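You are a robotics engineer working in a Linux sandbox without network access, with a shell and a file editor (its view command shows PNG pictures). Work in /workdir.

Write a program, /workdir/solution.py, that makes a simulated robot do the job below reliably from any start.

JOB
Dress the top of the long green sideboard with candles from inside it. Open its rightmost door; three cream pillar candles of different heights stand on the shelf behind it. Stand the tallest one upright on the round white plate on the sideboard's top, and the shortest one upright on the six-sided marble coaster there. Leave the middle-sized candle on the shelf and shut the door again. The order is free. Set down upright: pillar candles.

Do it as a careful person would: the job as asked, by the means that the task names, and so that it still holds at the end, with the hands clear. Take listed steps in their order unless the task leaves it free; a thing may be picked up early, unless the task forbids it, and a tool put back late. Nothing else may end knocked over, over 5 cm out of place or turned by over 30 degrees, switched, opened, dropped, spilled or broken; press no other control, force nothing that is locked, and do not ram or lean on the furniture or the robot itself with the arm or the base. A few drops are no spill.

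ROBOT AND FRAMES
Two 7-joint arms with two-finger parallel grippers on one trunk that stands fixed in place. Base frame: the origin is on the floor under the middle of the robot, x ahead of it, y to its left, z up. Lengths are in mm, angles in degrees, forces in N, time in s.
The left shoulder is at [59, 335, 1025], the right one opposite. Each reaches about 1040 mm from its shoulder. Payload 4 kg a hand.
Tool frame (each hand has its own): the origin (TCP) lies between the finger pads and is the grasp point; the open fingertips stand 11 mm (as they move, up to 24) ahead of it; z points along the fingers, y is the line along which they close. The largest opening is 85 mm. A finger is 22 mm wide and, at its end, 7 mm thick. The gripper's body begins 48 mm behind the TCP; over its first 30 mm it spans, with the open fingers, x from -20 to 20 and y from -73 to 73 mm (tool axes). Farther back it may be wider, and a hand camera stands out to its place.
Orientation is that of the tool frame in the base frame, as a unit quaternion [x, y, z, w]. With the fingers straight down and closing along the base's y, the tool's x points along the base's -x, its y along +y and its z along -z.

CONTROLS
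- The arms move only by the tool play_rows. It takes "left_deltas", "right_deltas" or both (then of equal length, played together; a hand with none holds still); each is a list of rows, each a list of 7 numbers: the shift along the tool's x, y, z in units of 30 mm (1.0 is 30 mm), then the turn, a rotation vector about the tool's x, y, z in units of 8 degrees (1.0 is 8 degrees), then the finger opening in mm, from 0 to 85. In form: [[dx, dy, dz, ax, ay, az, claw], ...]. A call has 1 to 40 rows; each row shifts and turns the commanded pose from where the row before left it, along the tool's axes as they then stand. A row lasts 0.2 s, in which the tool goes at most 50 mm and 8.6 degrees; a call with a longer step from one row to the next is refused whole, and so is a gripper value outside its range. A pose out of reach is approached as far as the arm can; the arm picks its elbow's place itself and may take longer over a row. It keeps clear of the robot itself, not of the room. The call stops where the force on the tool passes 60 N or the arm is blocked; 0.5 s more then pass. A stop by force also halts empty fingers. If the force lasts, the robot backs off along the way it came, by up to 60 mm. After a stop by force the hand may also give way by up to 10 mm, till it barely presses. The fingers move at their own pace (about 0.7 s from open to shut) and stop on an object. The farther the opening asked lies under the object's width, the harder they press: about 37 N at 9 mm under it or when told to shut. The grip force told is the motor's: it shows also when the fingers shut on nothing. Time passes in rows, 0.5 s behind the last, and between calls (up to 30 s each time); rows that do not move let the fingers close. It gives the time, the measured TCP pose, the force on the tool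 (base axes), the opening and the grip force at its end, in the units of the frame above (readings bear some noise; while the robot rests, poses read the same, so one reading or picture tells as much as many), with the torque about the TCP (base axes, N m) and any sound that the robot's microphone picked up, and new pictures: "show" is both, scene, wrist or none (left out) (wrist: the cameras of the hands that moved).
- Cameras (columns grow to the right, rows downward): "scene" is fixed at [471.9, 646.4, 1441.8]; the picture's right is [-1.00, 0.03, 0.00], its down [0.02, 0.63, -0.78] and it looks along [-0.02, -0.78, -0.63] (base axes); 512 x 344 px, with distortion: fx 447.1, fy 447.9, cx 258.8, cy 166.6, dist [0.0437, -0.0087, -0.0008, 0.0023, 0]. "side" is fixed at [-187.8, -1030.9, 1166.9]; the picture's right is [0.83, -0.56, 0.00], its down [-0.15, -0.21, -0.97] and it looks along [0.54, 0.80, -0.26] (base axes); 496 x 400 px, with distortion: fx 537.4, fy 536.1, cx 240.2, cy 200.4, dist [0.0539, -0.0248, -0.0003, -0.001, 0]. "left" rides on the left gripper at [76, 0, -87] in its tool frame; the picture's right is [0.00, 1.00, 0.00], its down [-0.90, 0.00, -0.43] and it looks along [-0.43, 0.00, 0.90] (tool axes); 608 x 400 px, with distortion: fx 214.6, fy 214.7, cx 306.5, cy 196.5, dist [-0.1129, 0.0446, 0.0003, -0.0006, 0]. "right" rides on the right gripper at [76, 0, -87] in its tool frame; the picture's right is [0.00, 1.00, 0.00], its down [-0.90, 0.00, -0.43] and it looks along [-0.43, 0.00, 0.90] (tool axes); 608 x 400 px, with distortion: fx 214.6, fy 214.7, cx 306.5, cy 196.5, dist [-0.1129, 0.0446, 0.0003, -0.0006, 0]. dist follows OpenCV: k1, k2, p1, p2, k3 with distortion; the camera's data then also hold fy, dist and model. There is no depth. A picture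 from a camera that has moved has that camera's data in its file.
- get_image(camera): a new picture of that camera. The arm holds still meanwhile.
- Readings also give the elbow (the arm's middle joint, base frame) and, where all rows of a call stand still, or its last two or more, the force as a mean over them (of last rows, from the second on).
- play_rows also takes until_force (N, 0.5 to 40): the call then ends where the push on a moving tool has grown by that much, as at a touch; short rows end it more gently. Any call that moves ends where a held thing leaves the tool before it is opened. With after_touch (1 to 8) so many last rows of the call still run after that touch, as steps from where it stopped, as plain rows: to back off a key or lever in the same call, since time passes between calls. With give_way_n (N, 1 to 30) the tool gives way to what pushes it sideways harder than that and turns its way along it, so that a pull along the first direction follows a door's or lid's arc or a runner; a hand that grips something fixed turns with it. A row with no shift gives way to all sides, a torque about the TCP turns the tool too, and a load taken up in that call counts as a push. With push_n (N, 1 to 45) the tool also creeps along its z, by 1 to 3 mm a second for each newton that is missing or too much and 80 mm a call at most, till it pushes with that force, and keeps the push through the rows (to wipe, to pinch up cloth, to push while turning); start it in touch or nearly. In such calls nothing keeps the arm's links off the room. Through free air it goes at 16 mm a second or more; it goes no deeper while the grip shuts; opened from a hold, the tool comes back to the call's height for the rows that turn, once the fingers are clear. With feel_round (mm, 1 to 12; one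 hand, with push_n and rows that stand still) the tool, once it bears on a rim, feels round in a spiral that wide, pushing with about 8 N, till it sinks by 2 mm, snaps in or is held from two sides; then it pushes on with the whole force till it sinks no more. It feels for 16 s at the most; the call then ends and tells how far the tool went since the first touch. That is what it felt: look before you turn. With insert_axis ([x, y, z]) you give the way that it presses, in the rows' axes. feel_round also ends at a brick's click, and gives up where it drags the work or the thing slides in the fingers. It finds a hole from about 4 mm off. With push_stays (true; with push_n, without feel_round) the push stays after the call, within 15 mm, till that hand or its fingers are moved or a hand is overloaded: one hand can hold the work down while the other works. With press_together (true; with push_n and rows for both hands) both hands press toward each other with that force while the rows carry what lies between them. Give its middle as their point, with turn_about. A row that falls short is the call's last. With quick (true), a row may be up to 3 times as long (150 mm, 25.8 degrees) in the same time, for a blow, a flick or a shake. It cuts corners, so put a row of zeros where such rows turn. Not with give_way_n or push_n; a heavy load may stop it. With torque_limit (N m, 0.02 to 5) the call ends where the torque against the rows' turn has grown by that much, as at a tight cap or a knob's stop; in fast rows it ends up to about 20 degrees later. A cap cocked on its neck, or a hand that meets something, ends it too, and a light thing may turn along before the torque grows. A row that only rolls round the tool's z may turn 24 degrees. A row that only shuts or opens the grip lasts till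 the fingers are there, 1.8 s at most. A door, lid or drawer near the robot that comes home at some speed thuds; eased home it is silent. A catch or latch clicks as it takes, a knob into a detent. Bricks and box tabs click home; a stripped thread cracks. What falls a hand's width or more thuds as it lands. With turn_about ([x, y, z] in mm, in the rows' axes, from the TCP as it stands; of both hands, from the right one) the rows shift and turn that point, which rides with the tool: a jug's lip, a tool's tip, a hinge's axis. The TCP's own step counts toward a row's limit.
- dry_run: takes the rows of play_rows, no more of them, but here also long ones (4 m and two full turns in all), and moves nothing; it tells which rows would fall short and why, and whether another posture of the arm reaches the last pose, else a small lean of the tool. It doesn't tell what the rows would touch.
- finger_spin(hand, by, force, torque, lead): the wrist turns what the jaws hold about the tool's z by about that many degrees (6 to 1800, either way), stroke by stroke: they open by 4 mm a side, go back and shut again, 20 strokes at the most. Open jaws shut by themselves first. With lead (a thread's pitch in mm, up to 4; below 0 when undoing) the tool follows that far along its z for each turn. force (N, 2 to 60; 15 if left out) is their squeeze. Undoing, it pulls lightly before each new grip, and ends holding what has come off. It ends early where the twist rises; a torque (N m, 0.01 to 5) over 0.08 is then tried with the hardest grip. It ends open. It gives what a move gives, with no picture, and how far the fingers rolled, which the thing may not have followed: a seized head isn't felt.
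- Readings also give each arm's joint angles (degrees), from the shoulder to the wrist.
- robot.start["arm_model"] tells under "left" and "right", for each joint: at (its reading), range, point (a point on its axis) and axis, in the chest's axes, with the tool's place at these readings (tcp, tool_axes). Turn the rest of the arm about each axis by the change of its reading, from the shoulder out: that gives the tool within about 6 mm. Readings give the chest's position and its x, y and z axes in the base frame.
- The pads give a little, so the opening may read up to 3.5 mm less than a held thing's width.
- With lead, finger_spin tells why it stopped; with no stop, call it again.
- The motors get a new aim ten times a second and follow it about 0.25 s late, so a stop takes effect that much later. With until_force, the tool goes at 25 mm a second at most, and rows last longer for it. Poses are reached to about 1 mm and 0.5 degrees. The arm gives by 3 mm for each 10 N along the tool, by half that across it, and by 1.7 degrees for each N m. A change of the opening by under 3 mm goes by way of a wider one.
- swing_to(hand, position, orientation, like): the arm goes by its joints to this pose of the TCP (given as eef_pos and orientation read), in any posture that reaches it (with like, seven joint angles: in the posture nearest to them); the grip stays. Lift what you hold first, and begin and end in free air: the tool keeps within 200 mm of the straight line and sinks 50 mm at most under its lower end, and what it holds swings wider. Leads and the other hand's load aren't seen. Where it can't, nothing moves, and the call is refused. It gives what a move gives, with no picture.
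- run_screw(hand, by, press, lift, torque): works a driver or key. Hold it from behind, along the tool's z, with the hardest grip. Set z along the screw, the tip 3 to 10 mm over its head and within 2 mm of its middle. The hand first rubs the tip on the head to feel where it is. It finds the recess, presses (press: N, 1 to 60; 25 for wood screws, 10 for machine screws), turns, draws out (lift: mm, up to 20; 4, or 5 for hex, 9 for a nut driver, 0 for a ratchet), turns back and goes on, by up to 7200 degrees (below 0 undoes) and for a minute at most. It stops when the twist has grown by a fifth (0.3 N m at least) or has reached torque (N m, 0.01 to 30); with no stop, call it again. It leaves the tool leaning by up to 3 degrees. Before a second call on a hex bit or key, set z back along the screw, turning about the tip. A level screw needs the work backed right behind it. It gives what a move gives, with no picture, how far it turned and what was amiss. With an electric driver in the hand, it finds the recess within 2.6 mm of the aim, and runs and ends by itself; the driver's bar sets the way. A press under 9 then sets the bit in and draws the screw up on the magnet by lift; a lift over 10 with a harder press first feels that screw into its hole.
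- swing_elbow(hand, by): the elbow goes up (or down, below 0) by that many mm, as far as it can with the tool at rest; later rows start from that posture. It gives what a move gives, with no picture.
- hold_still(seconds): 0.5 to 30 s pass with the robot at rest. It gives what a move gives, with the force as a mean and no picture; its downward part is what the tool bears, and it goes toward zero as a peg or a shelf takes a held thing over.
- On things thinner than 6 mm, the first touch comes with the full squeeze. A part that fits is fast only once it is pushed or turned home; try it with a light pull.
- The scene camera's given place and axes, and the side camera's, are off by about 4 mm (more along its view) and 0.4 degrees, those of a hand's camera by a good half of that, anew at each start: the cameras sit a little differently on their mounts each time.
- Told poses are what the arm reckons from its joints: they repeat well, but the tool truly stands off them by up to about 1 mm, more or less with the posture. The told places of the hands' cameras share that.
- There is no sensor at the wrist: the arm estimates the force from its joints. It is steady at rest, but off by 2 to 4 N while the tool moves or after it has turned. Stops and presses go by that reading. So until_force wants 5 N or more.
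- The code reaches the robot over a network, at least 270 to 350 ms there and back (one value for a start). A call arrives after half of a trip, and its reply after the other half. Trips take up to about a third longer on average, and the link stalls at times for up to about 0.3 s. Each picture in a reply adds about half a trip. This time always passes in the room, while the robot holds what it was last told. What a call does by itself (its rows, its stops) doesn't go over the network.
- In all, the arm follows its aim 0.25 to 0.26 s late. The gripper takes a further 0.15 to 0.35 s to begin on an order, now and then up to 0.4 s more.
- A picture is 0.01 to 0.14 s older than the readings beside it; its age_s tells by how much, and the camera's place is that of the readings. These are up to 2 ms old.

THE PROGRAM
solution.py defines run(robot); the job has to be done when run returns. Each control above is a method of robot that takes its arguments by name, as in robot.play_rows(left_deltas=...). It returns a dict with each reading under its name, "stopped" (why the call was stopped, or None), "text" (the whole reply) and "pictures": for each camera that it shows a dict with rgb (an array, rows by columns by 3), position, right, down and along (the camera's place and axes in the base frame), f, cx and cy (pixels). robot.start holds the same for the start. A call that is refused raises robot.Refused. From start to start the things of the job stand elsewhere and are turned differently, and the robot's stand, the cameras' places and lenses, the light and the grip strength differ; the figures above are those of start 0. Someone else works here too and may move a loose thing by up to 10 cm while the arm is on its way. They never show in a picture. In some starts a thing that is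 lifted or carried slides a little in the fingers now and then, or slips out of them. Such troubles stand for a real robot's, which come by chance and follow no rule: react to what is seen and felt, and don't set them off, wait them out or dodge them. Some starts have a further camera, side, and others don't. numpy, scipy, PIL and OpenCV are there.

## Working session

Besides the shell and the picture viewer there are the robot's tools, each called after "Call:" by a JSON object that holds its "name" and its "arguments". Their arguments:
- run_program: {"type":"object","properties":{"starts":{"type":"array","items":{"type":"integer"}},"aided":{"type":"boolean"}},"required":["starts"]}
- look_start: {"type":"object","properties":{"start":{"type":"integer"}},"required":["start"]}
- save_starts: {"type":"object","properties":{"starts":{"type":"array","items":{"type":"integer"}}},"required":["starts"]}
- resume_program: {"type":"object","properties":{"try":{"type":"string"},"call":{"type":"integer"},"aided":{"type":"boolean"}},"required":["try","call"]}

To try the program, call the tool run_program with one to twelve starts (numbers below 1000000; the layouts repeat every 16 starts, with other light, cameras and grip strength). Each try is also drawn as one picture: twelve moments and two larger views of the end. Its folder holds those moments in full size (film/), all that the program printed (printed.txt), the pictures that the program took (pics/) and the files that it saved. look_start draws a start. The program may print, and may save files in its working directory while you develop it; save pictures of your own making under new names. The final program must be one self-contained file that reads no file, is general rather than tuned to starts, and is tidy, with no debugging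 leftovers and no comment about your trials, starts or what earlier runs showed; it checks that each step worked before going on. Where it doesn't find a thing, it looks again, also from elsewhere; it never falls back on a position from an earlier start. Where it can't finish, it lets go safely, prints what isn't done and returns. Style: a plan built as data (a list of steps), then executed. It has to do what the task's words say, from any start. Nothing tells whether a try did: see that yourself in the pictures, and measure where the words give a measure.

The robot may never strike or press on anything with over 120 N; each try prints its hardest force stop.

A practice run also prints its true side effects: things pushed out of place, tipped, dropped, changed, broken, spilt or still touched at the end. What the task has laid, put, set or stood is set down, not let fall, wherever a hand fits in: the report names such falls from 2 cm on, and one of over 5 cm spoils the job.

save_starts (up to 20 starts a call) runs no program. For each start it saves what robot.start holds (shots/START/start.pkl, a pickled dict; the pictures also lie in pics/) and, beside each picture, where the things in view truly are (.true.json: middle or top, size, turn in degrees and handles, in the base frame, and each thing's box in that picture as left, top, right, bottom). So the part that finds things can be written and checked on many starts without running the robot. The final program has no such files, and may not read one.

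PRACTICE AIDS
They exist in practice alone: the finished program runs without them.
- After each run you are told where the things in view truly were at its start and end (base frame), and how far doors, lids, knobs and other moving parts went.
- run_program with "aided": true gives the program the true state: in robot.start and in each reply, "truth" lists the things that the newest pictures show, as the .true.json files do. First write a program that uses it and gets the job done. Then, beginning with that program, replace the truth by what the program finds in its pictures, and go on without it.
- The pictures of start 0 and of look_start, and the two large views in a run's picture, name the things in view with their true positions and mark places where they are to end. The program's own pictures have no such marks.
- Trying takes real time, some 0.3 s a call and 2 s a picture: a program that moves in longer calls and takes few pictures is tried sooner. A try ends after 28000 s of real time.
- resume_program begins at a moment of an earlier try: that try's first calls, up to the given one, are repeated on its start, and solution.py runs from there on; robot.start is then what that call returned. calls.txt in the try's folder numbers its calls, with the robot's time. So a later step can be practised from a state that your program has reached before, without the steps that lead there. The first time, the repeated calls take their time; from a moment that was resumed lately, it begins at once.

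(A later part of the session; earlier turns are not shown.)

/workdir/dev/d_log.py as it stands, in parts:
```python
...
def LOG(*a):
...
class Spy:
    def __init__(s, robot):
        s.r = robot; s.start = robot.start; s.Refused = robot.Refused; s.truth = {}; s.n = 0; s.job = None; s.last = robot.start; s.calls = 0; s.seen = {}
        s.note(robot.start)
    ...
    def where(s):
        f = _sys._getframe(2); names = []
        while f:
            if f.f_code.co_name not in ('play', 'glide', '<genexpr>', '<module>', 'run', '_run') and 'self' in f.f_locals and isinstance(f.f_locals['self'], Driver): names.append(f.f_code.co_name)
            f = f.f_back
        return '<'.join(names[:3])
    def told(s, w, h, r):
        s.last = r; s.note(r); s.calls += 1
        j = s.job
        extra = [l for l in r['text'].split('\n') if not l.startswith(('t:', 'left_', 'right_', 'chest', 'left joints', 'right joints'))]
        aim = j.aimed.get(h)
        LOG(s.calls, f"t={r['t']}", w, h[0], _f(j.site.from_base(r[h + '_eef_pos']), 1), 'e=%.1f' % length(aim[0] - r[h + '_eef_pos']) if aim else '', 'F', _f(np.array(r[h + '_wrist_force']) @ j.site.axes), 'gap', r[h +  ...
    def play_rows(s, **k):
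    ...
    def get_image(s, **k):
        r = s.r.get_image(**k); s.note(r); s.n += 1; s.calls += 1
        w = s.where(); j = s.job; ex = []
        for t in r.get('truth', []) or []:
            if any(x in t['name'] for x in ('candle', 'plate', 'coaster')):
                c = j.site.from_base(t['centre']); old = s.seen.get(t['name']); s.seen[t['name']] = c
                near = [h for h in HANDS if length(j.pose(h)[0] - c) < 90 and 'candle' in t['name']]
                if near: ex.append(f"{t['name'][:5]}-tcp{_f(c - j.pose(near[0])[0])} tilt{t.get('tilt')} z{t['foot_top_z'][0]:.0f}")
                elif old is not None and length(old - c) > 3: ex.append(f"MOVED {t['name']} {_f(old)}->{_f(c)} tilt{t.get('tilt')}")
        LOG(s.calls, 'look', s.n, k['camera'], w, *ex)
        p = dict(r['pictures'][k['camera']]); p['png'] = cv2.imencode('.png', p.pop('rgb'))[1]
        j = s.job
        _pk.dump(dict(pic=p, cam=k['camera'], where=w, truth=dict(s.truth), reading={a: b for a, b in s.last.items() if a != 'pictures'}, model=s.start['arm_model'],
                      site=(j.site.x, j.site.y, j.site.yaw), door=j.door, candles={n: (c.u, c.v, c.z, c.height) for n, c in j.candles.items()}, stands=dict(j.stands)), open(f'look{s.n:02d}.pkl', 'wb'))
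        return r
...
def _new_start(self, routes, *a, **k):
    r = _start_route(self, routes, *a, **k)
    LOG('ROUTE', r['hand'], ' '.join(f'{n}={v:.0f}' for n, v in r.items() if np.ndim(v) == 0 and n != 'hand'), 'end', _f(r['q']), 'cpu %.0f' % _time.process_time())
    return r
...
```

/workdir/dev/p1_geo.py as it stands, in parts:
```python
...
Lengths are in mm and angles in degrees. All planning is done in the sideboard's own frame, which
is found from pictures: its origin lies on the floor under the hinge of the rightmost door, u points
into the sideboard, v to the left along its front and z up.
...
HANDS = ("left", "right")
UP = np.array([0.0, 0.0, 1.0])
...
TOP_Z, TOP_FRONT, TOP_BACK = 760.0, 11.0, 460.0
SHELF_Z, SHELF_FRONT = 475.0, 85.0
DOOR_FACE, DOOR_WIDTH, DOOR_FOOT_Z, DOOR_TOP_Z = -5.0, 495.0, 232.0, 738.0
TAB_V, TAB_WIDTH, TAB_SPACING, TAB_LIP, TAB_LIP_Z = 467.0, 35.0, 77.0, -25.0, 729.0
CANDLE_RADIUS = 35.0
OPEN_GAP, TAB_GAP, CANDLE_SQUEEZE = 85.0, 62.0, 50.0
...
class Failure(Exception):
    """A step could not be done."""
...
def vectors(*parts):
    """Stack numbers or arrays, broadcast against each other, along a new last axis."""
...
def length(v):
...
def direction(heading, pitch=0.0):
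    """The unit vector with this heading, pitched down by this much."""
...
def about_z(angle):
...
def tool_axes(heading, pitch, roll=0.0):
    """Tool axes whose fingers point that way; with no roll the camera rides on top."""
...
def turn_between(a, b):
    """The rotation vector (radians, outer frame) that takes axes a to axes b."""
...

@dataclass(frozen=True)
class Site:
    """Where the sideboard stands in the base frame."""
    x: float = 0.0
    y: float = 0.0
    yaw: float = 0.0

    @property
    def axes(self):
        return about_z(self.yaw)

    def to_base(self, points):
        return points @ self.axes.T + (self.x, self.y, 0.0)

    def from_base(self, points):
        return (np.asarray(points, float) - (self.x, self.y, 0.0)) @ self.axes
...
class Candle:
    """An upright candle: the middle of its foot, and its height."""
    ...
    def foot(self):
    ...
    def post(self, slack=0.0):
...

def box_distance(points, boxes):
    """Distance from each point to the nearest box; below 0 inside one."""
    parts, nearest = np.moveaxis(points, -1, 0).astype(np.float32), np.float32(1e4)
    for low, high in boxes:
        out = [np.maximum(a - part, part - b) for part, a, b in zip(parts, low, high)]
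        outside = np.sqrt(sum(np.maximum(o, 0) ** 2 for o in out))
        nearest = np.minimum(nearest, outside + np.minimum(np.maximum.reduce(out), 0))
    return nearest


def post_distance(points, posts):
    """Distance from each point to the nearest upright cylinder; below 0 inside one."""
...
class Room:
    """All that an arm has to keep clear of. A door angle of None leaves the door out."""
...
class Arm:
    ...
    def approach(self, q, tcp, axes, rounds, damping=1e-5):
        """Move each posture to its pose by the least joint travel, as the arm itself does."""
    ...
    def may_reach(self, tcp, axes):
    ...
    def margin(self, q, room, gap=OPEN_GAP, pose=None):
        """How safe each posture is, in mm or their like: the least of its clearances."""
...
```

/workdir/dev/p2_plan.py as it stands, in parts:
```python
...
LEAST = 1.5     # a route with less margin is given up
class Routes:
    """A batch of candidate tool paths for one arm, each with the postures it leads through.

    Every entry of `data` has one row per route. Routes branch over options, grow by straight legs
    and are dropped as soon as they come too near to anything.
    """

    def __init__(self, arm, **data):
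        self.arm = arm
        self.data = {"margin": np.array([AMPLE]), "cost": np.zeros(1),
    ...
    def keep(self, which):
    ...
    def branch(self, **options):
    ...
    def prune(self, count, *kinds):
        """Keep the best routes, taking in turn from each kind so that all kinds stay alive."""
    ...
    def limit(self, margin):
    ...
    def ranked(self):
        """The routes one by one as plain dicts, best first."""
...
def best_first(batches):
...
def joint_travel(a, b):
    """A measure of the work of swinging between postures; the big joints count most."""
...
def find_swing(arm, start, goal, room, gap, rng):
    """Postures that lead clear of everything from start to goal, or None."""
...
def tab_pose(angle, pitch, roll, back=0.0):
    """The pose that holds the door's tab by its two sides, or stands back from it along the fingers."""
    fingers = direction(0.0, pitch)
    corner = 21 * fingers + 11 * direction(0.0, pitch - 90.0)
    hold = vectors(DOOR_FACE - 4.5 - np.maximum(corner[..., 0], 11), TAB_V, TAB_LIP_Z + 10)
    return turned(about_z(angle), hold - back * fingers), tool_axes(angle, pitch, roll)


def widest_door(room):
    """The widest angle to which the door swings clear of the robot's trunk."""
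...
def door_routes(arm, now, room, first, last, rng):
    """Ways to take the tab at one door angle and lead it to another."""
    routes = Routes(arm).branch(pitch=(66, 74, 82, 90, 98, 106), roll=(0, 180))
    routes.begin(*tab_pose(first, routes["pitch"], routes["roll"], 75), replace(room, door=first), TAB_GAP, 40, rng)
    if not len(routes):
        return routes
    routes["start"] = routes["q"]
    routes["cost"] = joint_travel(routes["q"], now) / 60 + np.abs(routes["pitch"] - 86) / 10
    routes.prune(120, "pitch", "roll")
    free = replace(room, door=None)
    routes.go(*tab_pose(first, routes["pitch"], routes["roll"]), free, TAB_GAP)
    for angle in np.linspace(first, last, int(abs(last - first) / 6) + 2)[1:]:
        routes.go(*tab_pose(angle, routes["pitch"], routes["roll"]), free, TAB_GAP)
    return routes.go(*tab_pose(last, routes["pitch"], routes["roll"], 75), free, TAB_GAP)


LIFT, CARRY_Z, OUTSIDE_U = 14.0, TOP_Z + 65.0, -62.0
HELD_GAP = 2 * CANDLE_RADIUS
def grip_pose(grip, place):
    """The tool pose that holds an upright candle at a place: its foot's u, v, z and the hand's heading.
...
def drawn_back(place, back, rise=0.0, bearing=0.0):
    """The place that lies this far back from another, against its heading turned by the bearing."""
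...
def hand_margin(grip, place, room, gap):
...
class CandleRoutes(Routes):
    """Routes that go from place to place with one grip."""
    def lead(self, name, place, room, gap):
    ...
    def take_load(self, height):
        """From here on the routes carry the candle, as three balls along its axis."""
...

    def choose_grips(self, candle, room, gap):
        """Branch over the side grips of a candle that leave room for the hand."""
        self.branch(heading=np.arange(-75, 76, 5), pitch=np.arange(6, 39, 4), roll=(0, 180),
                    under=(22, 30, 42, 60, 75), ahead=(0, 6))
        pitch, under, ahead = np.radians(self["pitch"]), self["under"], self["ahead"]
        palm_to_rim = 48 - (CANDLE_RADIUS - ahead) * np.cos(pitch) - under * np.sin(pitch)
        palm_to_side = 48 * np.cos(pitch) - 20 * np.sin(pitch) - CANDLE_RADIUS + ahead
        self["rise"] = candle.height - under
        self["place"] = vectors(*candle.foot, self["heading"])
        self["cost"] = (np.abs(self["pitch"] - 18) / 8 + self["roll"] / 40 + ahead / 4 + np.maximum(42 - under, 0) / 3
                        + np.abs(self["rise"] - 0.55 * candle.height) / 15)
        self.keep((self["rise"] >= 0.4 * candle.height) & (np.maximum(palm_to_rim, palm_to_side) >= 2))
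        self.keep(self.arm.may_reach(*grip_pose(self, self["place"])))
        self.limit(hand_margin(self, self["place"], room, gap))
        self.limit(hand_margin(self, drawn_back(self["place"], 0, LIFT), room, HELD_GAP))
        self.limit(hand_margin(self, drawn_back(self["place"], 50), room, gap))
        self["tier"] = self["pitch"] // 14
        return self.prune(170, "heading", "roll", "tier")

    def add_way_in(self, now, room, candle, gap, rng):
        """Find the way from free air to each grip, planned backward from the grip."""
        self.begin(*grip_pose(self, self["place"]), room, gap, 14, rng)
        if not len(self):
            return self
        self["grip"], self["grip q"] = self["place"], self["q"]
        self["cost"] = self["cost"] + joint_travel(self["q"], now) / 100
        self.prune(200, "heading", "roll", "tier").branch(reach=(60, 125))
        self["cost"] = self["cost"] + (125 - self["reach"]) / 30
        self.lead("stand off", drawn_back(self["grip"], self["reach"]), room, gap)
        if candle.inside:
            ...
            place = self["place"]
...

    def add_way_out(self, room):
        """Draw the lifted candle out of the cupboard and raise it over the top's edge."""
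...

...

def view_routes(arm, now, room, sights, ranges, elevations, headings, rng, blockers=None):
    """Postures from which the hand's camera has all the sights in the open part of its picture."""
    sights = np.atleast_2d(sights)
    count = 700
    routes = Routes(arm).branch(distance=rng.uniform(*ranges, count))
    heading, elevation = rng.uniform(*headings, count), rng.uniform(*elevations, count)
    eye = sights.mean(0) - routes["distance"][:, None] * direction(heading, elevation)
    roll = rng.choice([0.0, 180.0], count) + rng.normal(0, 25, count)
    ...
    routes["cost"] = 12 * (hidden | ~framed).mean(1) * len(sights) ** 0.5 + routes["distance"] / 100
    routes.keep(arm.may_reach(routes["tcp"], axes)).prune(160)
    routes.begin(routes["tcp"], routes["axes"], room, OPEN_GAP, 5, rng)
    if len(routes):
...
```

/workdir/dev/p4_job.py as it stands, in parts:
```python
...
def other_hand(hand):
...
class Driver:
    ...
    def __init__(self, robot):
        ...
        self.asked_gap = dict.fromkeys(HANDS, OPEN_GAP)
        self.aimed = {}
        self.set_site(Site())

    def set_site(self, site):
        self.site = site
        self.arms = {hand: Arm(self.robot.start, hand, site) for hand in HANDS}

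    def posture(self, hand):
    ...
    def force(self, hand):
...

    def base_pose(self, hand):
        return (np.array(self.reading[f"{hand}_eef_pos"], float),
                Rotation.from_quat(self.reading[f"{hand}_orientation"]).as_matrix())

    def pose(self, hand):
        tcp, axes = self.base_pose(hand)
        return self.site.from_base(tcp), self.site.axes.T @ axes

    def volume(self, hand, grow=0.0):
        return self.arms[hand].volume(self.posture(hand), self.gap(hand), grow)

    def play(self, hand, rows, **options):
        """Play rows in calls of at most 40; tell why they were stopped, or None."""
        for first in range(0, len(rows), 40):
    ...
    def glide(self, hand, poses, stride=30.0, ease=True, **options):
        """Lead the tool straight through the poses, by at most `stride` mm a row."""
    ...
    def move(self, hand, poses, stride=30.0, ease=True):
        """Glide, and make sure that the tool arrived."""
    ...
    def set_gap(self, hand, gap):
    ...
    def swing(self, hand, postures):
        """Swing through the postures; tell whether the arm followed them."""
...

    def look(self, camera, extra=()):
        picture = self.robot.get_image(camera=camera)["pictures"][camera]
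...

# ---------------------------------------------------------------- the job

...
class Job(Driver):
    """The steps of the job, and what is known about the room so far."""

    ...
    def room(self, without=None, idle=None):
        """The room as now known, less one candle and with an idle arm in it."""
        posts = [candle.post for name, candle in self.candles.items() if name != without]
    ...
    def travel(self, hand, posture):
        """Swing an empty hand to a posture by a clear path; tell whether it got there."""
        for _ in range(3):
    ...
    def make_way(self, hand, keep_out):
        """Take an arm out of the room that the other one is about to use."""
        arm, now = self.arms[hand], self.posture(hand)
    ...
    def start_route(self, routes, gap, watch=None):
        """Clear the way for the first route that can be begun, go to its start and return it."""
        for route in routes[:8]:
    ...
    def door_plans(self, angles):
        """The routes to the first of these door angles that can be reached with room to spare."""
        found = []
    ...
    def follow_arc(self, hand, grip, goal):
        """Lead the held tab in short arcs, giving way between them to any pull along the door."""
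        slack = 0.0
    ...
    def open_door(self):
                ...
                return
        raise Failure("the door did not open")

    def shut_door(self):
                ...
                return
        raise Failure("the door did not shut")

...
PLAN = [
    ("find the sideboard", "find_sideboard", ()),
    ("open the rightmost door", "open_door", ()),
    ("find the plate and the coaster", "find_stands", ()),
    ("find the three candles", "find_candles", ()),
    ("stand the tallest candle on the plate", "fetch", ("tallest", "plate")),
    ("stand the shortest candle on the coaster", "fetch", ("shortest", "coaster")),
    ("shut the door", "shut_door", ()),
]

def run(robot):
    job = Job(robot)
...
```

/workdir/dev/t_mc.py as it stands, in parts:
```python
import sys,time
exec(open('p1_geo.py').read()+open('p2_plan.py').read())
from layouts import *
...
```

```bash
cd /workdir/dev; python3 - <<'E'
s=open('p2_plan.py').read()
def rep(a,b):
    global s
    assert a in s,a
    s=s.replace(a,b)
rep('''    def choose_grips(self, candle, room, gap):
        """Branch over the side grips of a candle that leave room for the hand."""
        self.branch(heading=np.arange(-75, 76, 5), pitch=np.arange(6, 39, 4), roll=(0, 180),
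                    under=(22, 30, 42, 60, 75), ahead=(0, 6))
''','''    def choose_grips(self, candle, room, gap, firm):
        """Branch over the side grips of a candle that leave room for the hand.

        A firm grip lies well under the candle's top and in full view of the hand's camera.
        """
        self.branch(heading=np.arange(-75, 76, 5), pitch=np.arange(6, 39, 4), roll=(0,) if firm else (0, 180),
                    under=(30, 42, 60, 75) if firm else (20, 30, 42, 60, 75), ahead=(0, 6))
''')
a=s.index("    def add_way_out(self"); b=s.index("def view_routes")
s=s[:a]+'''    def add_drawing(self, room):
        """Draw the lifted candle from among its neighbours."""
        self.branch(back=(40, 100), bearing=(-55, 0, 55))
        self["cost"] = self["cost"] + np.abs(self["bearing"]) / 55
        self.lead("drawn", drawn_back(self["place"], self["back"], 0, self["bearing"]), room, HELD_GAP)
        return self.prune(70, "heading", "roll", "bearing")

    def add_way_out(self, room):
        """Take the candle out of the cupboard and raise it over the top's edge."""
        self.branch(shift=(-130, -60, 0, 60, 130), swerve=(-25, 0, 25))
        self["cost"] = self["cost"] + np.abs(self["shift"]) / 150 + np.abs(self["swerve"]) / 50
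        place = self["place"] + vectors(0.0, self["shift"], 0.0, self["swerve"])
        self.lead("outside", vectors(OUTSIDE_U, *place.T[1:]), room, HELD_GAP)
        self["facing"] = self["place"][:, 3] // 10
        place = self.prune(200, "facing", "shift")["place"]
        self.lead("raised", vectors(OUTSIDE_U, place[:, 1], CARRY_Z, place[:, 3]), room, HELD_GAP)
        return self.prune(50, "facing", "tier")

    def add_way_down(self, room, spots):
        """Carry the candle over one of the spots (best first), set it down and draw the open hand back."""
        self.branch(spot=range(len(spots)), last=np.arange(-75, 76, 15), lead_in=(0, 110))
        self["cost"] = (self["cost"] + np.abs(self["last"] - self["place"][:, 3]) / 60 + self["lead_in"] / 200
                        + self["spot"] / 2)
        self["down"] = np.column_stack([spots[self["spot"].astype(int)], self["last"]])
        self.keep(self.arm.may_reach(*grip_pose(self, self["down"])))
        self.limit(hand_margin(self, self["down"], room, OPEN_GAP)).prune(600, "spot", "last", "lead_in")
        height = CARRY_Z - spots[0, 2] if spots[0, 2] > DOOR_TOP_Z else LIFT
        self.lead("before", drawn_back(self["down"], self["lead_in"], height), room, HELD_GAP)
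        self.lead("over", drawn_back(self["down"], 0, height), room, HELD_GAP)
        self.data.pop("load")
        self.lead("down", self["down"], room, HELD_GAP)
        return self.lead("away", drawn_back(self["down"], 110, LIFT), room, OPEN_GAP)


def fetch_routes(arm, now, room, candle, spots, gap, rng):
    """Ways for one arm to take a candle from the shelf or the top and stand it on one of the spots."""
    to_top = spots[0, 2] > DOOR_TOP_Z
    routes = CandleRoutes(arm, gap=gap).choose_grips(candle, room, gap, firm=to_top)
    if not len(routes) or not len(routes.add_way_in(now, room, candle, gap, rng)):
        return routes
    routes.take_load(candle.height)
    routes.lead("lifted", drawn_back(routes["grip"], 0, LIFT), room, HELD_GAP)
    if not candle.inside:
        routes.lead("raised", drawn_back(routes["grip"], 0, CARRY_Z - candle.z), room, HELD_GAP)
    elif len(routes.add_drawing(room)) and to_top:
        routes.add_way_out(room)
    return routes.add_way_down(room, spots)


def placing_routes(arm, now, room, grip, place, height, spots):
    """Ways to stand a candle on one of the spots from the place where it is now held aloft."""
    tcp, axes = arm.pose(now[None])[:2]
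    routes = CandleRoutes(arm, q=now, tcp=tcp[0], axes=axes[0], place=place, **grip)
    routes.take_load(height)
    return routes.add_way_down(room, spots)


def free_spots(room, z, shunned):
    """The spots near the front of the shelf or the top that have the most room round them, best first."""
    front = TOP_FRONT if z > DOOR_TOP_Z else SHELF_FRONT
    spots = vectors(front + np.array([[52.0], [85.0]]), np.arange(70.0, 480.0, 30.0), z).reshape(-1, 3)
    roominess = np.minimum(post_distance(spots + 4 * UP, room.posts), np.minimum(spots[:, 1], 540 - spots[:, 1]))
    roominess[length(spots - shunned) < 40] = 0
    best = np.argsort(-roominess)[:6]
    return spots[best[roominess[best] > CANDLE_RADIUS + 8]]


'''+s[b:]
rep('''def view_routes(arm, now, room, sights, ranges, elevations, headings, rng, blockers=None):
    """Postures from which the hand's camera has all the sights in the open part of its picture."""
    sights = np.atleast_2d(sights)
    count = 700
    routes = Routes(arm).branch(distance=rng.uniform(*ranges, count))
    heading, elevation = rng.uniform(*headings, count), rng.uniform(*elevations, count)
''','''@dataclass(frozen=True)
class Outlook:
    """Points that a camera is to see, and the spans of distance, elevation and heading to see them from."""
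    sights: np.ndarray
    distances: tuple
    elevations: tuple
    headings: tuple


def view_routes(arm, now, room, outlook, blockers, shunned, rng):
    """Postures from which the hand's camera has all the sights in the open part of its picture."""
    sights, count = outlook.sights, 700
    routes = Routes(arm).branch(distance=rng.uniform(*outlook.distances, count))
    heading, elevation = rng.uniform(*outlook.headings, count), rng.uniform(*outlook.elevations, count)
''')
rep('''    routes.keep(arm.may_reach(routes["tcp"], axes)).prune(160)
''','''    for place in shunned:
        routes["cost"] = routes["cost"] + np.maximum(160 - length(eye - place), 0) / 10
    routes.keep(arm.may_reach(routes["tcp"], axes)).prune(160)
''')
open('p2_plan.py','w').write(s)

s=open('p4_job.py').read()
a=s.index("# ---------------------------------------------------------------- the job")
head=s[:a]
head=head.replace('''        self.aimed = {}
        self.set_site''','''        self.aimed = {}
        self.loads = {}
        self.set_site''').replace('''        return self.arms[hand].volume(self.posture(hand), self.gap(hand), grow)
''','''        """The balls that cover an arm and what it holds."""
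        tcp, axes = self.pose(hand)
        load = [(*(tcp + axes @ middle), CANDLE_RADIUS + 6 + grow) for middle in self.loads.get(hand, ())]
        return np.vstack([self.arms[hand].volume(self.posture(hand), self.gap(hand), grow), *load])
''')
a=head.index("    def look(self")
head=head[:a]+'''    def look(self, camera):
        return self.view(self.robot.get_image(camera=camera)["pictures"][camera], camera)

    def view(self, picture, camera):
        """A picture with the parts that the arms hide marked as unseen."""
        balls = np.vstack([self.volume(hand) for hand in HANDS if hand != camera])
        return View(picture, self.site, balls, self.gap(camera) if camera in HANDS else None)


'''
open('p4_drive.py','w').write(head)
E
cat > p5_job.py <<'E'
# ---------------------------------------------------------------- the job

CANDLES = ("tallest", "middle", "shortest")
DOOR_OUTLOOK = Outlook(vectors(0.0, TAB_V + np.array([-250, 0, 200]), DOOR_TOP_Z), (260, 380), (45, 75), (-40, 40))
TOP_OUTLOOK = Outlook(vectors(150.0, np.array([20, 260, 500]), TOP_Z), (330, 480), (50, 80), (-70, 70))
SHELF_OUTLOOK = Outlook(vectors(190.0, np.array([70, 280, 470]), SHELF_Z + 60), (300, 430), (16, 32), (-25, 25))


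def stand_outlook(stand, at):
    sights = vectors(*at, stand.rim_z) + stand.radius * direction(np.arange(0, 360, 60))
    return Outlook(sights, (260, 560), (28, 65), (-110, 110))


class Job(Driver):
    """The steps of the job, and what is known about the room so far."""

    def __init__(self, robot):
        super().__init__(robot)
        self.door = 0.0
        self.candles = {}
        self.stands = {}

    def room(self, without=None, idle=None, slack=0.0):
        """The room as now known, less one candle and with an idle arm in it."""
        posts = [candle.post(slack) for name, candle in self.candles.items() if name != without]
        posts += [(*at, STANDS[name].radius, TOP_Z, STANDS[name].rim_z) for name, at in self.stands.items()]
        return Room(self.site, self.door, tuple(posts), self.volume(idle, 10) if idle else None)

    def room_for(self, hand, keep_out):
        room = self.room(idle=other_hand(hand))
        return replace(room, balls=np.vstack([room.balls, *keep_out]))

    # Getting an arm somewhere.

    def travel(self, hand, posture):
        """Swing an empty hand to a posture by a clear path; tell whether it got there."""
        for _ in range(3):
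            room = self.room(idle=other_hand(hand))
            path = find_swing(self.arms[hand], self.posture(hand), posture, room, OPEN_GAP, self.rng)
            if path is None:
                return False
            if self.swing(hand, path):
                return True
        return False

    def take_post(self, hands, outlook, shunned=(), keep_out=(), blockers=None):
        """Bring the camera of one of the hands to an outlook; tell which hand, or None."""
        batches = []
        for hand in hands:
            room = self.room_for(hand, keep_out)
            batches.append(view_routes(self.arms[hand], self.posture(hand), room, outlook,
                                       room.balls if blockers is None else blockers, shunned, self.rng))
        for route in best_first(batches)[:6]:
            self.set_gap(route["hand"], OPEN_GAP)
            if self.travel(route["hand"], route["start"]):
                return route["hand"]
        return None

    def search(self, what, find, outlook, first=(), hands=HANDS):
        """What `find` makes of the first picture that shows the thing, taken here and then elsewhere."""
        shunned = []
        for camera in (*first, None, None, None, None):
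            camera = camera or self.take_post(hands, outlook, shunned)
            if camera:
                view = self.look(camera)
                found = find(view)
                if found is not None:
                    return found
                shunned.append(view.eye)
        raise Failure(f"could not find {what}")

    def make_way(self, hand, keep_out):
        """Take an arm out of the room that the other one is about to use."""
        arm, now, room = self.arms[hand], self.posture(hand), self.room_for(hand, [keep_out])
        if arm.margin(now[None], replace(room, posts=(), door=None))[0] >= 10:
            return True
        spread = np.array([45, 25, 25, 25, 25, 25, 10]) * self.rng.uniform(0.3, 1.3, (1500, 1))
        q = np.vstack([now + self.rng.normal(0, spread), arm.home + self.rng.normal(0, spread)])
        tcp = self.site.to_base(arm.pose(q)[0])
        q = q[(arm.margin(q, room) > 40) & (tcp[:, 2] > 850) & (tcp[:, 0] > 100)]
        return any(self.travel(hand, goal) for goal in q[np.argsort(joint_travel(q, now))[:5]])

    def start_route(self, routes, watched=None):
        """Clear the way for the first route that can be begun, go to its start and return it."""
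        for route in routes[:8]:
            hand, idle = route["hand"], other_hand(route["hand"])
            arm = self.arms[hand]
            path = find_swing(arm, self.posture(hand), route["start"], self.room(), OPEN_GAP, self.rng)
            if path is None:
                continue
            path = [self.posture(hand), *path]
            passed = [np.linspace(a, b, int(joint_travel(a, b) / 10) + 2) for a, b in zip(path, path[1:])]
            keep_out = arm.volume(np.vstack([route["postures"], *passed]), grow=25)
            if (watched and self.watch(idle, watched, route, keep_out)) or self.make_way(idle, keep_out):
                self.set_gap(hand, route["gap"])
                if self.travel(hand, route["start"]):
                    return route
        return None

    def watch(self, hand, name, route, keep_out):
        """Post a hand where it sees a stand while the other hand's candle hovers over it."""
        worker = self.arms[route["hand"]]
        hover = worker.approach(route["q"][None], *grip_pose(route, route["over"]), 4)
        load = [(*(route["over"][:3] + z * UP), CANDLE_RADIUS) for z in (20, 60, 100)]
        outlook = stand_outlook(STANDS[name], self.stands[name])
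        return self.take_post([hand], outlook, (), [keep_out], np.vstack([worker.volume(hover), *load]))

    def rest(self):
        """Take both arms back to where they began, or at least up and away from the furniture."""
        for hand in (*HANDS, *HANDS):
            if joint_travel(self.posture(hand), self.arms[hand].home) > 10 and hand not in self.loads:
                self.set_gap(hand, OPEN_GAP)
                self.travel(hand, self.arms[hand].home)

    # The sideboard and its door.

    def find_sideboard(self):
        pictures = self.robot.start["pictures"]
        site = find_site([self.view(picture, camera) for camera, picture in pictures.items()])
        for turn in (30, -60):
            if site is None:
                for hand in HANDS:
                    tcp, axes = self.pose(hand)
                    self.move(hand, [(tcp + (-30, 0, 30), about_z(turn) @ axes)])
                site = find_site([self.look(camera) for camera in pictures])
        if site is None:
            raise Failure("could not find the sideboard")
        self.set_site(site)
        self.set_site(self.search("the rightmost door", fit_site, DOOR_OUTLOOK))

    def door_plans(self, angles):
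        """The routes to the first of these door angles that can be reached with room to spare."""
        found = []
        for angle in angles:
            routes = best_first(door_routes(self.arms[hand], self.posture(hand), self.room(), self.door, angle,
                                            self.rng) for hand in HANDS)
            found += [{**route, "angle": angle} for route in routes[:6]]
            if routes and routes[0]["margin"] >= 9:
                break
        return sorted(found, key=lambda route: -route["worth"] - 0.3 * route["angle"])

    def see_door(self, hand):
        sights = vectors(0.0, TAB_V + np.array([-150, 0, 30]), DOOR_TOP_Z) @ about_z(self.door).T
        return self.search("the door's tab", lambda view: find_door(view, self.door),
                           Outlook(sights, (220, 360), (55, 85), (-60, 120)), [hand])

    def lead_door(self, angles):
        """Take the tab, lead the door round its hinge and let go; tell how far it stands from its goal."""
        route = self.start_route(self.door_plans(angles))
        if route is None:
            raise Failure("neither arm has a clear way to the door's tab")
        hand, grip = route["hand"], (route["pitch"], route["roll"])
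        planned, self.door = self.door, self.see_door(hand)
        if abs(self.door - planned) > 3 or joint_travel(self.posture(hand), route["start"]) > 40:
            return np.inf
        try:
            self.move(hand, [tab_pose(self.door, *grip, 25)], 20)
            stopped = self.glide(hand, [tab_pose(self.door, *grip)], 4, until_force=12)
            if not stopped and abs(self.set_gap(hand, 0.0) - TAB_WIDTH) < 5:
                self.follow_arc(hand, grip, route["angle"])
        finally:
            self.set_gap(hand, TAB_GAP)
            tcp, axes = self.pose(hand)
            self.move(hand, [(tcp - 75 * axes[:, 2], axes)], 15)
        self.door = self.see_door(hand)
        return abs(self.door - route["angle"])

    def follow_arc(self, hand, grip, goal):
        """Lead the held tab in short arcs, giving way between them to any pull along the door."""
        slack, last = 0.0, max(goal, 1.5)

        def held(angle):
            tcp, axes = tab_pose(angle, *grip)
            return tcp + slack * direction(angle + 90), axes

        while self.door != last:
            sense = np.sign(last - self.door)
            end = last if abs(last - self.door) < 14 else self.door + 11 * sense
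            angles = [self.door]
            while angles[-1] != end:
                pace = min(1.8, 0.25 + 0.25 * abs(angles[-1]), 0.5 + 0.5 * abs(angles[-1] - self.door),
                           0.5 + 0.5 * abs(end - angles[-1]))
                angles.append(end if abs(end - angles[-1]) < pace else angles[-1] + pace * sense)
            stopped = self.glide(hand, [held(angle) for angle in angles[1:]], 30, ease=False)
            tcp, shut = self.pose(hand)[0], tab_pose(0.0, *grip)[0]
            reached = np.degrees(np.arctan2(-tcp[0], tcp[1]) - np.arctan2(-shut[0], shut[1]))
            if stopped or abs(reached - end) > 1.5 or abs(self.gap(hand) - TAB_WIDTH) > 6:
                self.door = max(reached, 0.0)
                return
            self.door = end
            slack += 0.1 * self.force(hand) @ direction(end + 90)
        if goal < last:
            self.glide(hand, [held(goal - 0.8)], 1.5, ease=False, until_force=10)
            self.door = goal

    def open_door(self):
        for _ in range(4):
            if self.lead_door(np.arange(widest_door(self.room()), max(self.door - 1, 49), -4)) < 6:
                return
        raise Failure("the door did not open")

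    def shut_door(self):
        for _ in range(4):
            if self.lead_door([0.0]) < 0.8:
                return
        raise Failure("the door did not shut")

    # The candles and their stands.

    def find_stands(self):
        def find(view):
            for name, stand in STANDS.items():
                at = find_stand(view, stand, self.room().posts if name in self.stands else ())
                if at is not None:
                    found[name] = at
            return found if len(found) == len(STANDS) else None

        found = {}
        self.stands = self.search("the plate and the coaster", find, TOP_OUTLOOK)

    def see_stand(self, name, first, hands=HANDS):
        """Look anew where a stand is, and give the spot on it for a candle's foot."""
        stand, standing = STANDS[name], [candle for candle in self.candles.values() if not candle.inside]
        self.stands[name] = self.search(f"the {name}", lambda view: find_stand(view, stand, standing),
                                        stand_outlook(stand, self.stands[name]), first, hands)
        return np.r_[self.stands[name], stand.bed_z]

    def find_candles(self, first=()):
        """Find the candles that stand on the shelf, and tell them apart by their heights."""
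        names = [name for name in CANDLES if name not in self.candles or self.candles[name].inside]

        def find(view):
            found = sorted(find_shelf_candles(view), key=lambda candle: -candle.height)
            if len(found) == len(names) and np.all(np.diff([candle.height for candle in found]) < -10):
                return dict(zip(names, found))
            return None

        self.candles.update(self.search("the candles on the shelf", find, SHELF_OUTLOOK, first))

    def is_placed(self, name, stand, first=()):
        """Look whether a candle stands upright in the middle of a stand."""
        candle = self.candles[name]
        if candle.inside:
            return False
        outlook = Outlook(candle.foot + np.outer((0, 0.5, 1), UP) * candle.height, (230, 420), (25, 55), (-70, 70))
        self.candles[name] = self.search(f"the {name} candle on the top", lambda view: fit_candle(view, candle),
                                         outlook, first)
        return length(self.candles[name].foot - self.see_stand(stand, first)) < STANDS[stand].leeway

    def start_errand(self, name, stand):
        """Go to the start of the best route for a candle.

        A route straight to the stand is better than one that first brings the candle to a roomier
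        spot on the shelf, and either is better than one that may brush a neighbour.
        """
        candle = self.candles[name]
        goals = [(np.r_[self.stands[stand], STANDS[stand].bed_z][None], stand)]
        if candle.inside:
            goals.append((free_spots(self.room(name), SHELF_Z, candle.foot), None))
        for slack, gap, least in ((0.0, OPEN_GAP, 4.0), (7.0, HELD_GAP + 9, LEAST)):
            for spots, target in goals:
                routes = best_first(fetch_routes(self.arms[hand], self.posture(hand), self.room(name, slack=slack),
                                                 candle, spots, gap, self.rng) for hand in HANDS if len(spots))
                route = self.start_route([route for route in routes if route["margin"] >= least], target)
                if route is not None:
                    return Errand(self, route, name, target)
        raise Failure(f"neither arm has a clear way for the {name} candle")

    def fetch(self, name, stand):
        """Stand a candle on a stand, starting afresh whenever something changes on the way."""
        trouble = "it does not stand in the middle"
        for _ in range(7):
            errand = self.start_errand(name, stand)
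            cameras = (errand.hand, other_hand(errand.hand))
            try:
                errand.run()
            except Failure as failure:
                trouble = failure
                errand.turn_back()
            if self.candles[name].inside:
                self.find_candles(cameras[:1])
            elif self.is_placed(name, stand, cameras):
                return
        raise Failure(trouble)


class Errand:
    """One hand's trip with one candle, to a stand or, with no stand, to a roomier spot on the shelf."""

    def __init__(self, job, route, name, stand):
        self.job, self.route, self.name, self.stand = job, route, name, stand
        self.hand = route["hand"]
        self.height = job.candles[name].height
        self.grip = {key: route[key] for key in ("rise", "ahead", "pitch", "roll")}
        self.place = route["entry"]
        self.trail = [job.pose(self.hand)]
        self.taken_at = None

    def run(self):
        self.close_in()
        self.lift()
        for leg in ("drawn", "outside", "raised") if self.stand else ("drawn", "before", "over"):
            if leg in self.route:
                self.go(self.route[leg], 25)
        place = self.hover() if self.stand else self.route["down"]
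        self.set_down(place)
        tcp, axes = self.job.pose(self.hand)
        self.trail = [(tcp + drawn_back(place, 110, LIFT)[:3] - place[:3], axes)]
        self.job.move(self.hand, self.trail, 15)

    def go(self, place, stride):
        pose = grip_pose(self.grip, place)
        self.job.move(self.hand, [pose], stride)
        self.place = place
        self.trail.append(pose)

    def holds(self):
        return self.job.asked_gap[self.hand] < HELD_GAP and abs(self.job.gap(self.hand) - HELD_GAP) < 6

    def close_in(self):
        """Bring the open fingers round the candle in short steps, with a look before each."""
        job, route, planned = self.job, self.route, self.job.candles[self.name]
        count = int(length(route["entry"] - route["stand off"]) / 60) + 2
        places = [*np.linspace(route["entry"], route["stand off"], count)[1:],
                  *(drawn_back(route["grip"], back) for back in (85, 50, 0) if back < route["reach"])]
        for place in places:
            seen = fit_candle(job.look(self.hand), job.candles[self.name])
            if seen is None or length(seen.foot - planned.foot) > 12:
                raise Failure(f"the {self.name} candle is not where it was")
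            job.candles[self.name], self.height = seen, seen.height
            self.go(place + np.r_[seen.foot - planned.foot, 0.0], 15)

    def lift(self):
        """Grip the candle and lift it; where it slides in the fingers, grip it anew."""
        job, place, planned = self.job, self.place, self.grip
        self.taken_at = len(self.trail), place
        for tries_left in (2, 1, 0):
            job.set_gap(self.hand, CANDLE_SQUEEZE)
            if not self.holds():
                raise Failure(f"the fingers closed on no candle")
            self.go(drawn_back(place, 0, LIFT), 8)
            self.check_grip()
            if not tries_left or self.grip["rise"] - planned["rise"] < 0.5 * LIFT:
                return
            self.set_down(place)
            self.grip = planned
            self.go(place, 8)

    def check_grip(self):
        """See how the candle now sits between the fingers."""
        job = self.job
        if not self.holds():
            raise Failure(f"the {self.name} candle slipped from the fingers")
        self.grip = fit_grip(job.look(self.hand), job.pose(self.hand), self.grip, self.height) or self.grip
        centres = vectors(self.grip["ahead"], 0.0, np.linspace(15, self.height - 15, 5) - self.grip["rise"])
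        job.loads[self.hand] = centres @ tool_axes(0.0, self.grip["pitch"], self.grip["roll"])

    def hover(self):
        """Bring the candle upright over the stand as that now lies, and give the place to set it down."""
        job, idle = self.job, other_hand(self.hand)
        arm, route = job.arms[self.hand], None
        for _ in range(5):
            self.check_grip()
            spot = job.see_stand(self.stand, [idle], [idle])
            if route is not None:
                place = np.r_[spot, route["last"]]
                over = drawn_back(place, 0, CARRY_Z - spot[2])
                (tcp, axes), (now, now_axes) = grip_pose(self.grip, over), job.pose(self.hand)
                if length(tcp - now) < 20 and np.degrees(length(turn_between(now_axes, axes))) < 6:
                    self.go(drawn_back(over, 0, -15), 10)
                    return place
            routes = placing_routes(arm, job.posture(self.hand), job.room(self.name), self.grip, self.place,
                                    self.height, spot[None])
            route = next(routes.ranked(), None)
            if route is None or not job.make_way(idle, arm.volume(route["postures"], grow=20)):
                raise Failure(f"the {self.hand} arm has no clear way to the {self.stand}")
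            for leg in ("before", "over") if route["lead_in"] else ("over",):
                self.go(route[leg], 20)
        raise Failure(f"the {self.stand} does not stay in one place")

    def set_down(self, place):
        """Lower the candle till something bears it, and only then open the fingers."""
        job = self.job
        expected = grip_pose(self.grip, place)[0][2]
        for _ in range(4):
            tcp, axes = job.aim(self.hand)
            touched = job.glide(self.hand, [(vectors(*tcp[:2], expected - 14), axes)], 2.5, ease=False, until_force=8)
            reached = job.pose(self.hand)[0][2]
            if not touched or not self.holds() or reached < expected + 3 or tcp[2] - reached < 2:
                break
        if not touched:
            raise Failure(f"nothing bears the {self.name} candle")
        job.set_gap(self.hand, self.route["gap"] if place is self.taken_at[1] else OPEN_GAP)
        job.loads.pop(self.hand, None)
        job.candles[self.name] = Candle(*place[:3], self.height)

    def turn_back(self):
        """Go back along the trail; a candle that is still held is first put where it was taken."""
        job = self.job
        if self.holds():
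            count, place = self.taken_at
            for pose in self.trail[:count - 1:-1]:
                job.move(self.hand, [pose], 15)
            del self.trail[count:]
            self.set_down(place)
        job.loads.pop(self.hand, None)
        job.set_gap(self.hand, self.route["gap"])
        for pose in self.trail[::-1]:
            job.move(self.hand, [pose], 20)


# ---------------------------------------------------------------- the plan

@dataclass(frozen=True)
class Step:
    """A step of the plan. Later steps need a vital one; one that may wait is tried again after the next."""
    words: str
    action: object
    arguments: tuple = ()
    vital: bool = False
    may_wait: bool = False


PLAN = [
    Step("find the sideboard", Job.find_sideboard, vital=True),
    Step("find the plate and the coaster", Job.find_stands, vital=True),
    Step("open the rightmost door", Job.open_door, vital=True),
    Step("find the three candles", Job.find_candles, vital=True),
    Step("stand the tallest candle on the plate", Job.fetch, ("tallest", "plate"), may_wait=True),
    Step("stand the shortest candle on the coaster", Job.fetch, ("shortest", "coaster")),
    Step("shut the door", Job.shut_door),
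    Step("take the hands clear", Job.rest),
]


def run(robot):
    job, steps = Job(robot), list(PLAN)
    while steps:
        step = steps.pop(0)
        try:
            step.action(job, *step.arguments)
        except Failure as failure:
            if step.may_wait:
                steps.insert(1, replace(step, may_wait=False))
                continue
            print(f"Not done: {step.words} ({failure}).")
            if step.vital or job.loads:
                break
    for step in steps:
        print(f"Not done: {step.words}.")
E
python3 - <<'E'
s=open('/workdir/dev/p4_drive.py').read()
s=s.replace('''    def volume(self, hand, grow=0.0):''','''    def aim(self, hand):
        """The pose that the next rows start from: the last one asked for if it was reached, else the present one."""
        tcp, axes = self.base_pose(hand)
        if hand in self.aimed and length(self.aimed[hand][0] - tcp) < 5:
            tcp, axes = self.aimed[hand]
        return self.site.from_base(tcp), self.site.axes.T @ axes

    def volume(self, hand, grow=0.0):''')
s=s.replace('''        tcp, axes = self.base_pose(hand)
        if hand in self.aimed and length(self.aimed[hand][0] - tcp) < 5:
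            tcp, axes = self.aimed[hand]
        rows = []
        for goal, goal_axes in poses:
            shift = self.site.to_base(goal) - tcp
            turn = turn_between(axes, self.site.axes @ goal_axes)
''','''        (tcp, axes), rows = self.aim(hand), []
        for goal, goal_axes in poses:
            shift, turn = goal - tcp, turn_between(axes, goal_axes)
''')
s=s.replace('''        tcp, axes = self.base_pose(hand)
        if hand in self.aimed and length(self.aimed[hand][0] - tcp) < 5:
            tcp, axes = self.aimed[hand]
        return self.site.from_base(tcp), self.site.axes.T @ axes
''','''        pose = self.pose(hand)
        aimed = self.aimed.get(hand, pose)
        return aimed if length(aimed[0] - pose[0]) < 5 else pose
''')
s=s.replace('''    def base_pose(self, hand):
        return (np.array(self.reading[f"{hand}_eef_pos"], float),
                Rotation.from_quat(self.reading[f"{hand}_orientation"]).as_matrix())

    def pose(self, hand):
        tcp, axes = self.base_pose(hand)
        return self.site.from_base(tcp), self.site.axes.T @ axes
''','''    def pose(self, hand):
        axes = Rotation.from_quat(self.reading[f"{hand}_orientation"]).as_matrix()
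        return self.site.from_base(self.reading[f"{hand}_eef_pos"]), self.site.axes.T @ axes
''')
s=s.replace('''        self.aimed = {}
        self.loads = {}
''','''        self.loads = {}
''').replace('''        self.site = site
''','''        self.site = site
        self.aimed = {}
''')
open('/workdir/dev/p4_drive.py','w').write(s)
s=open('/workdir/dev/p2_plan.py').read()
s=s.replace("routes = Routes(arm).branch(pitch=(66","routes = Routes(arm, gap=TAB_GAP).branch(pitch=(66")
open('/workdir/dev/p2_plan.py','w').write(s)
s=open('/workdir/dev/p1_geo.py').read()
s=s.replace('''def box_distance(''','''@dataclass(frozen=True)
class Stand:
    """A flat thing to stand a candle on, and how far from its middle a candle may end."""
    radius: float
    corners: int
    rim_z: float
    bed_z: float
    leeway: float


STANDS = {"plate": Stand(100.0, 0, TOP_Z + 19, TOP_Z + 6, 25.0), "coaster": Stand(50.0, 6, TOP_Z + 8, TOP_Z + 8, 13.0)}


def box_distance(''')
open('/workdir/dev/p1_geo.py','w').write(s)
s=open('/workdir/dev/d_log.py').read()
s=s.replace("length(aim[0] - r[h + '_eef_pos'])","length(aim[0] - j.site.from_base(r[h + '_eef_pos']))")
s=s.replace("isinstance(f.f_locals['self'], Driver)","isinstance(f.f_locals['self'], (Driver, Errand))").replace("names[:3]","[n for n in names if n not in ('look', 'move', 'go', '_new_start', 'travel')][:3]")
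s=s.replace("    LOG('ROUTE', r['hand']","    if r is None: LOG('ROUTE none of', len(routes)); return r\n    LOG('ROUTE', r['hand']")
s=s.replace("s.seen = {}","s.seen = {}; globals()['SPY'] = s")
s=s.replace("stands=dict(j.stands))","stands=dict(j.stands), loads=dict(j.loads), errand=getattr(s, 'errand', None) and dict(grip=s.errand.grip, name=s.errand.name, height=s.errand.height, hand=s.errand.hand))")
s=s.replace("def run(robot):","""_einit = Errand.__init__
def _new_einit(self, *a):
    _einit(self, *a); SPY.errand = self
Errand.__init__ = _new_einit
Failure.__init__ = lambda self, *a: (LOG('FAILURE', *a), Exception.__init__(self, *a))[1]
def run(robot):""")
open('/workdir/dev/d_log.py','w').write(s)
E
cat > d_truth.py <<'E'

# ---- development only: perception from truth
class View:
    def __init__(s, picture, site, *a): s.site = site; s.eye = site.from_base(picture['position'])
def find_site(*a):
    d = SPY.truth['fourth sideboard door']; P = np.array(d['pivot']); H = np.array(d['handles'][0])
    return Site(P[0], P[1], round((np.degrees(np.arctan2(*(H - P)[1::-1])) - 92.45 - d['now']) / 5) * 5)
fit_site = find_site
def _candles(view):
    return [Candle(*view.site.from_base(t['centre'])[:2], t['foot_top_z'][0], t['size'][2]) for n, t in SPY.truth.items() if 'candle' in n and t['tilt'] < 20]
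def find_door(view, guess): return SPY.truth['fourth sideboard door']['now']
def find_stand(view, stand, *a): return view.site.from_base(SPY.truth['marble coaster' if stand.corners else 'side plate']['centre'])[:2]
def find_shelf_candles(view): return [c for c in _candles(view) if abs(c.z - SHELF_Z) < 5]
def fit_candle(view, guess): return next((c for c in _candles(view) if length(c.foot - guess.foot) < 25), None)
def fit_grip(view, pose, grip, height):
    c = min(_candles(view), key=lambda c: abs(c.height - height))
    t = [t for n, t in SPY.truth.items() if 'candle' in n and t['size'][2] == c.height][0]
    return {**grip, 'rise': pose[0][2] - t['centre'][2] + height / 2}
E
mv p4_job.py old_p4_job.py; cat p1_geo.py p2_plan.py p4_drive.py p5_job.py d_truth.py d_log.py > ../solution.py; python3 -m pyflakes ../solution.py 2>&1 | head; python3 -c "import ast;ast.parse(open('../solution.py').read())"
```

```text
python3.13: No module named pyflakes
```

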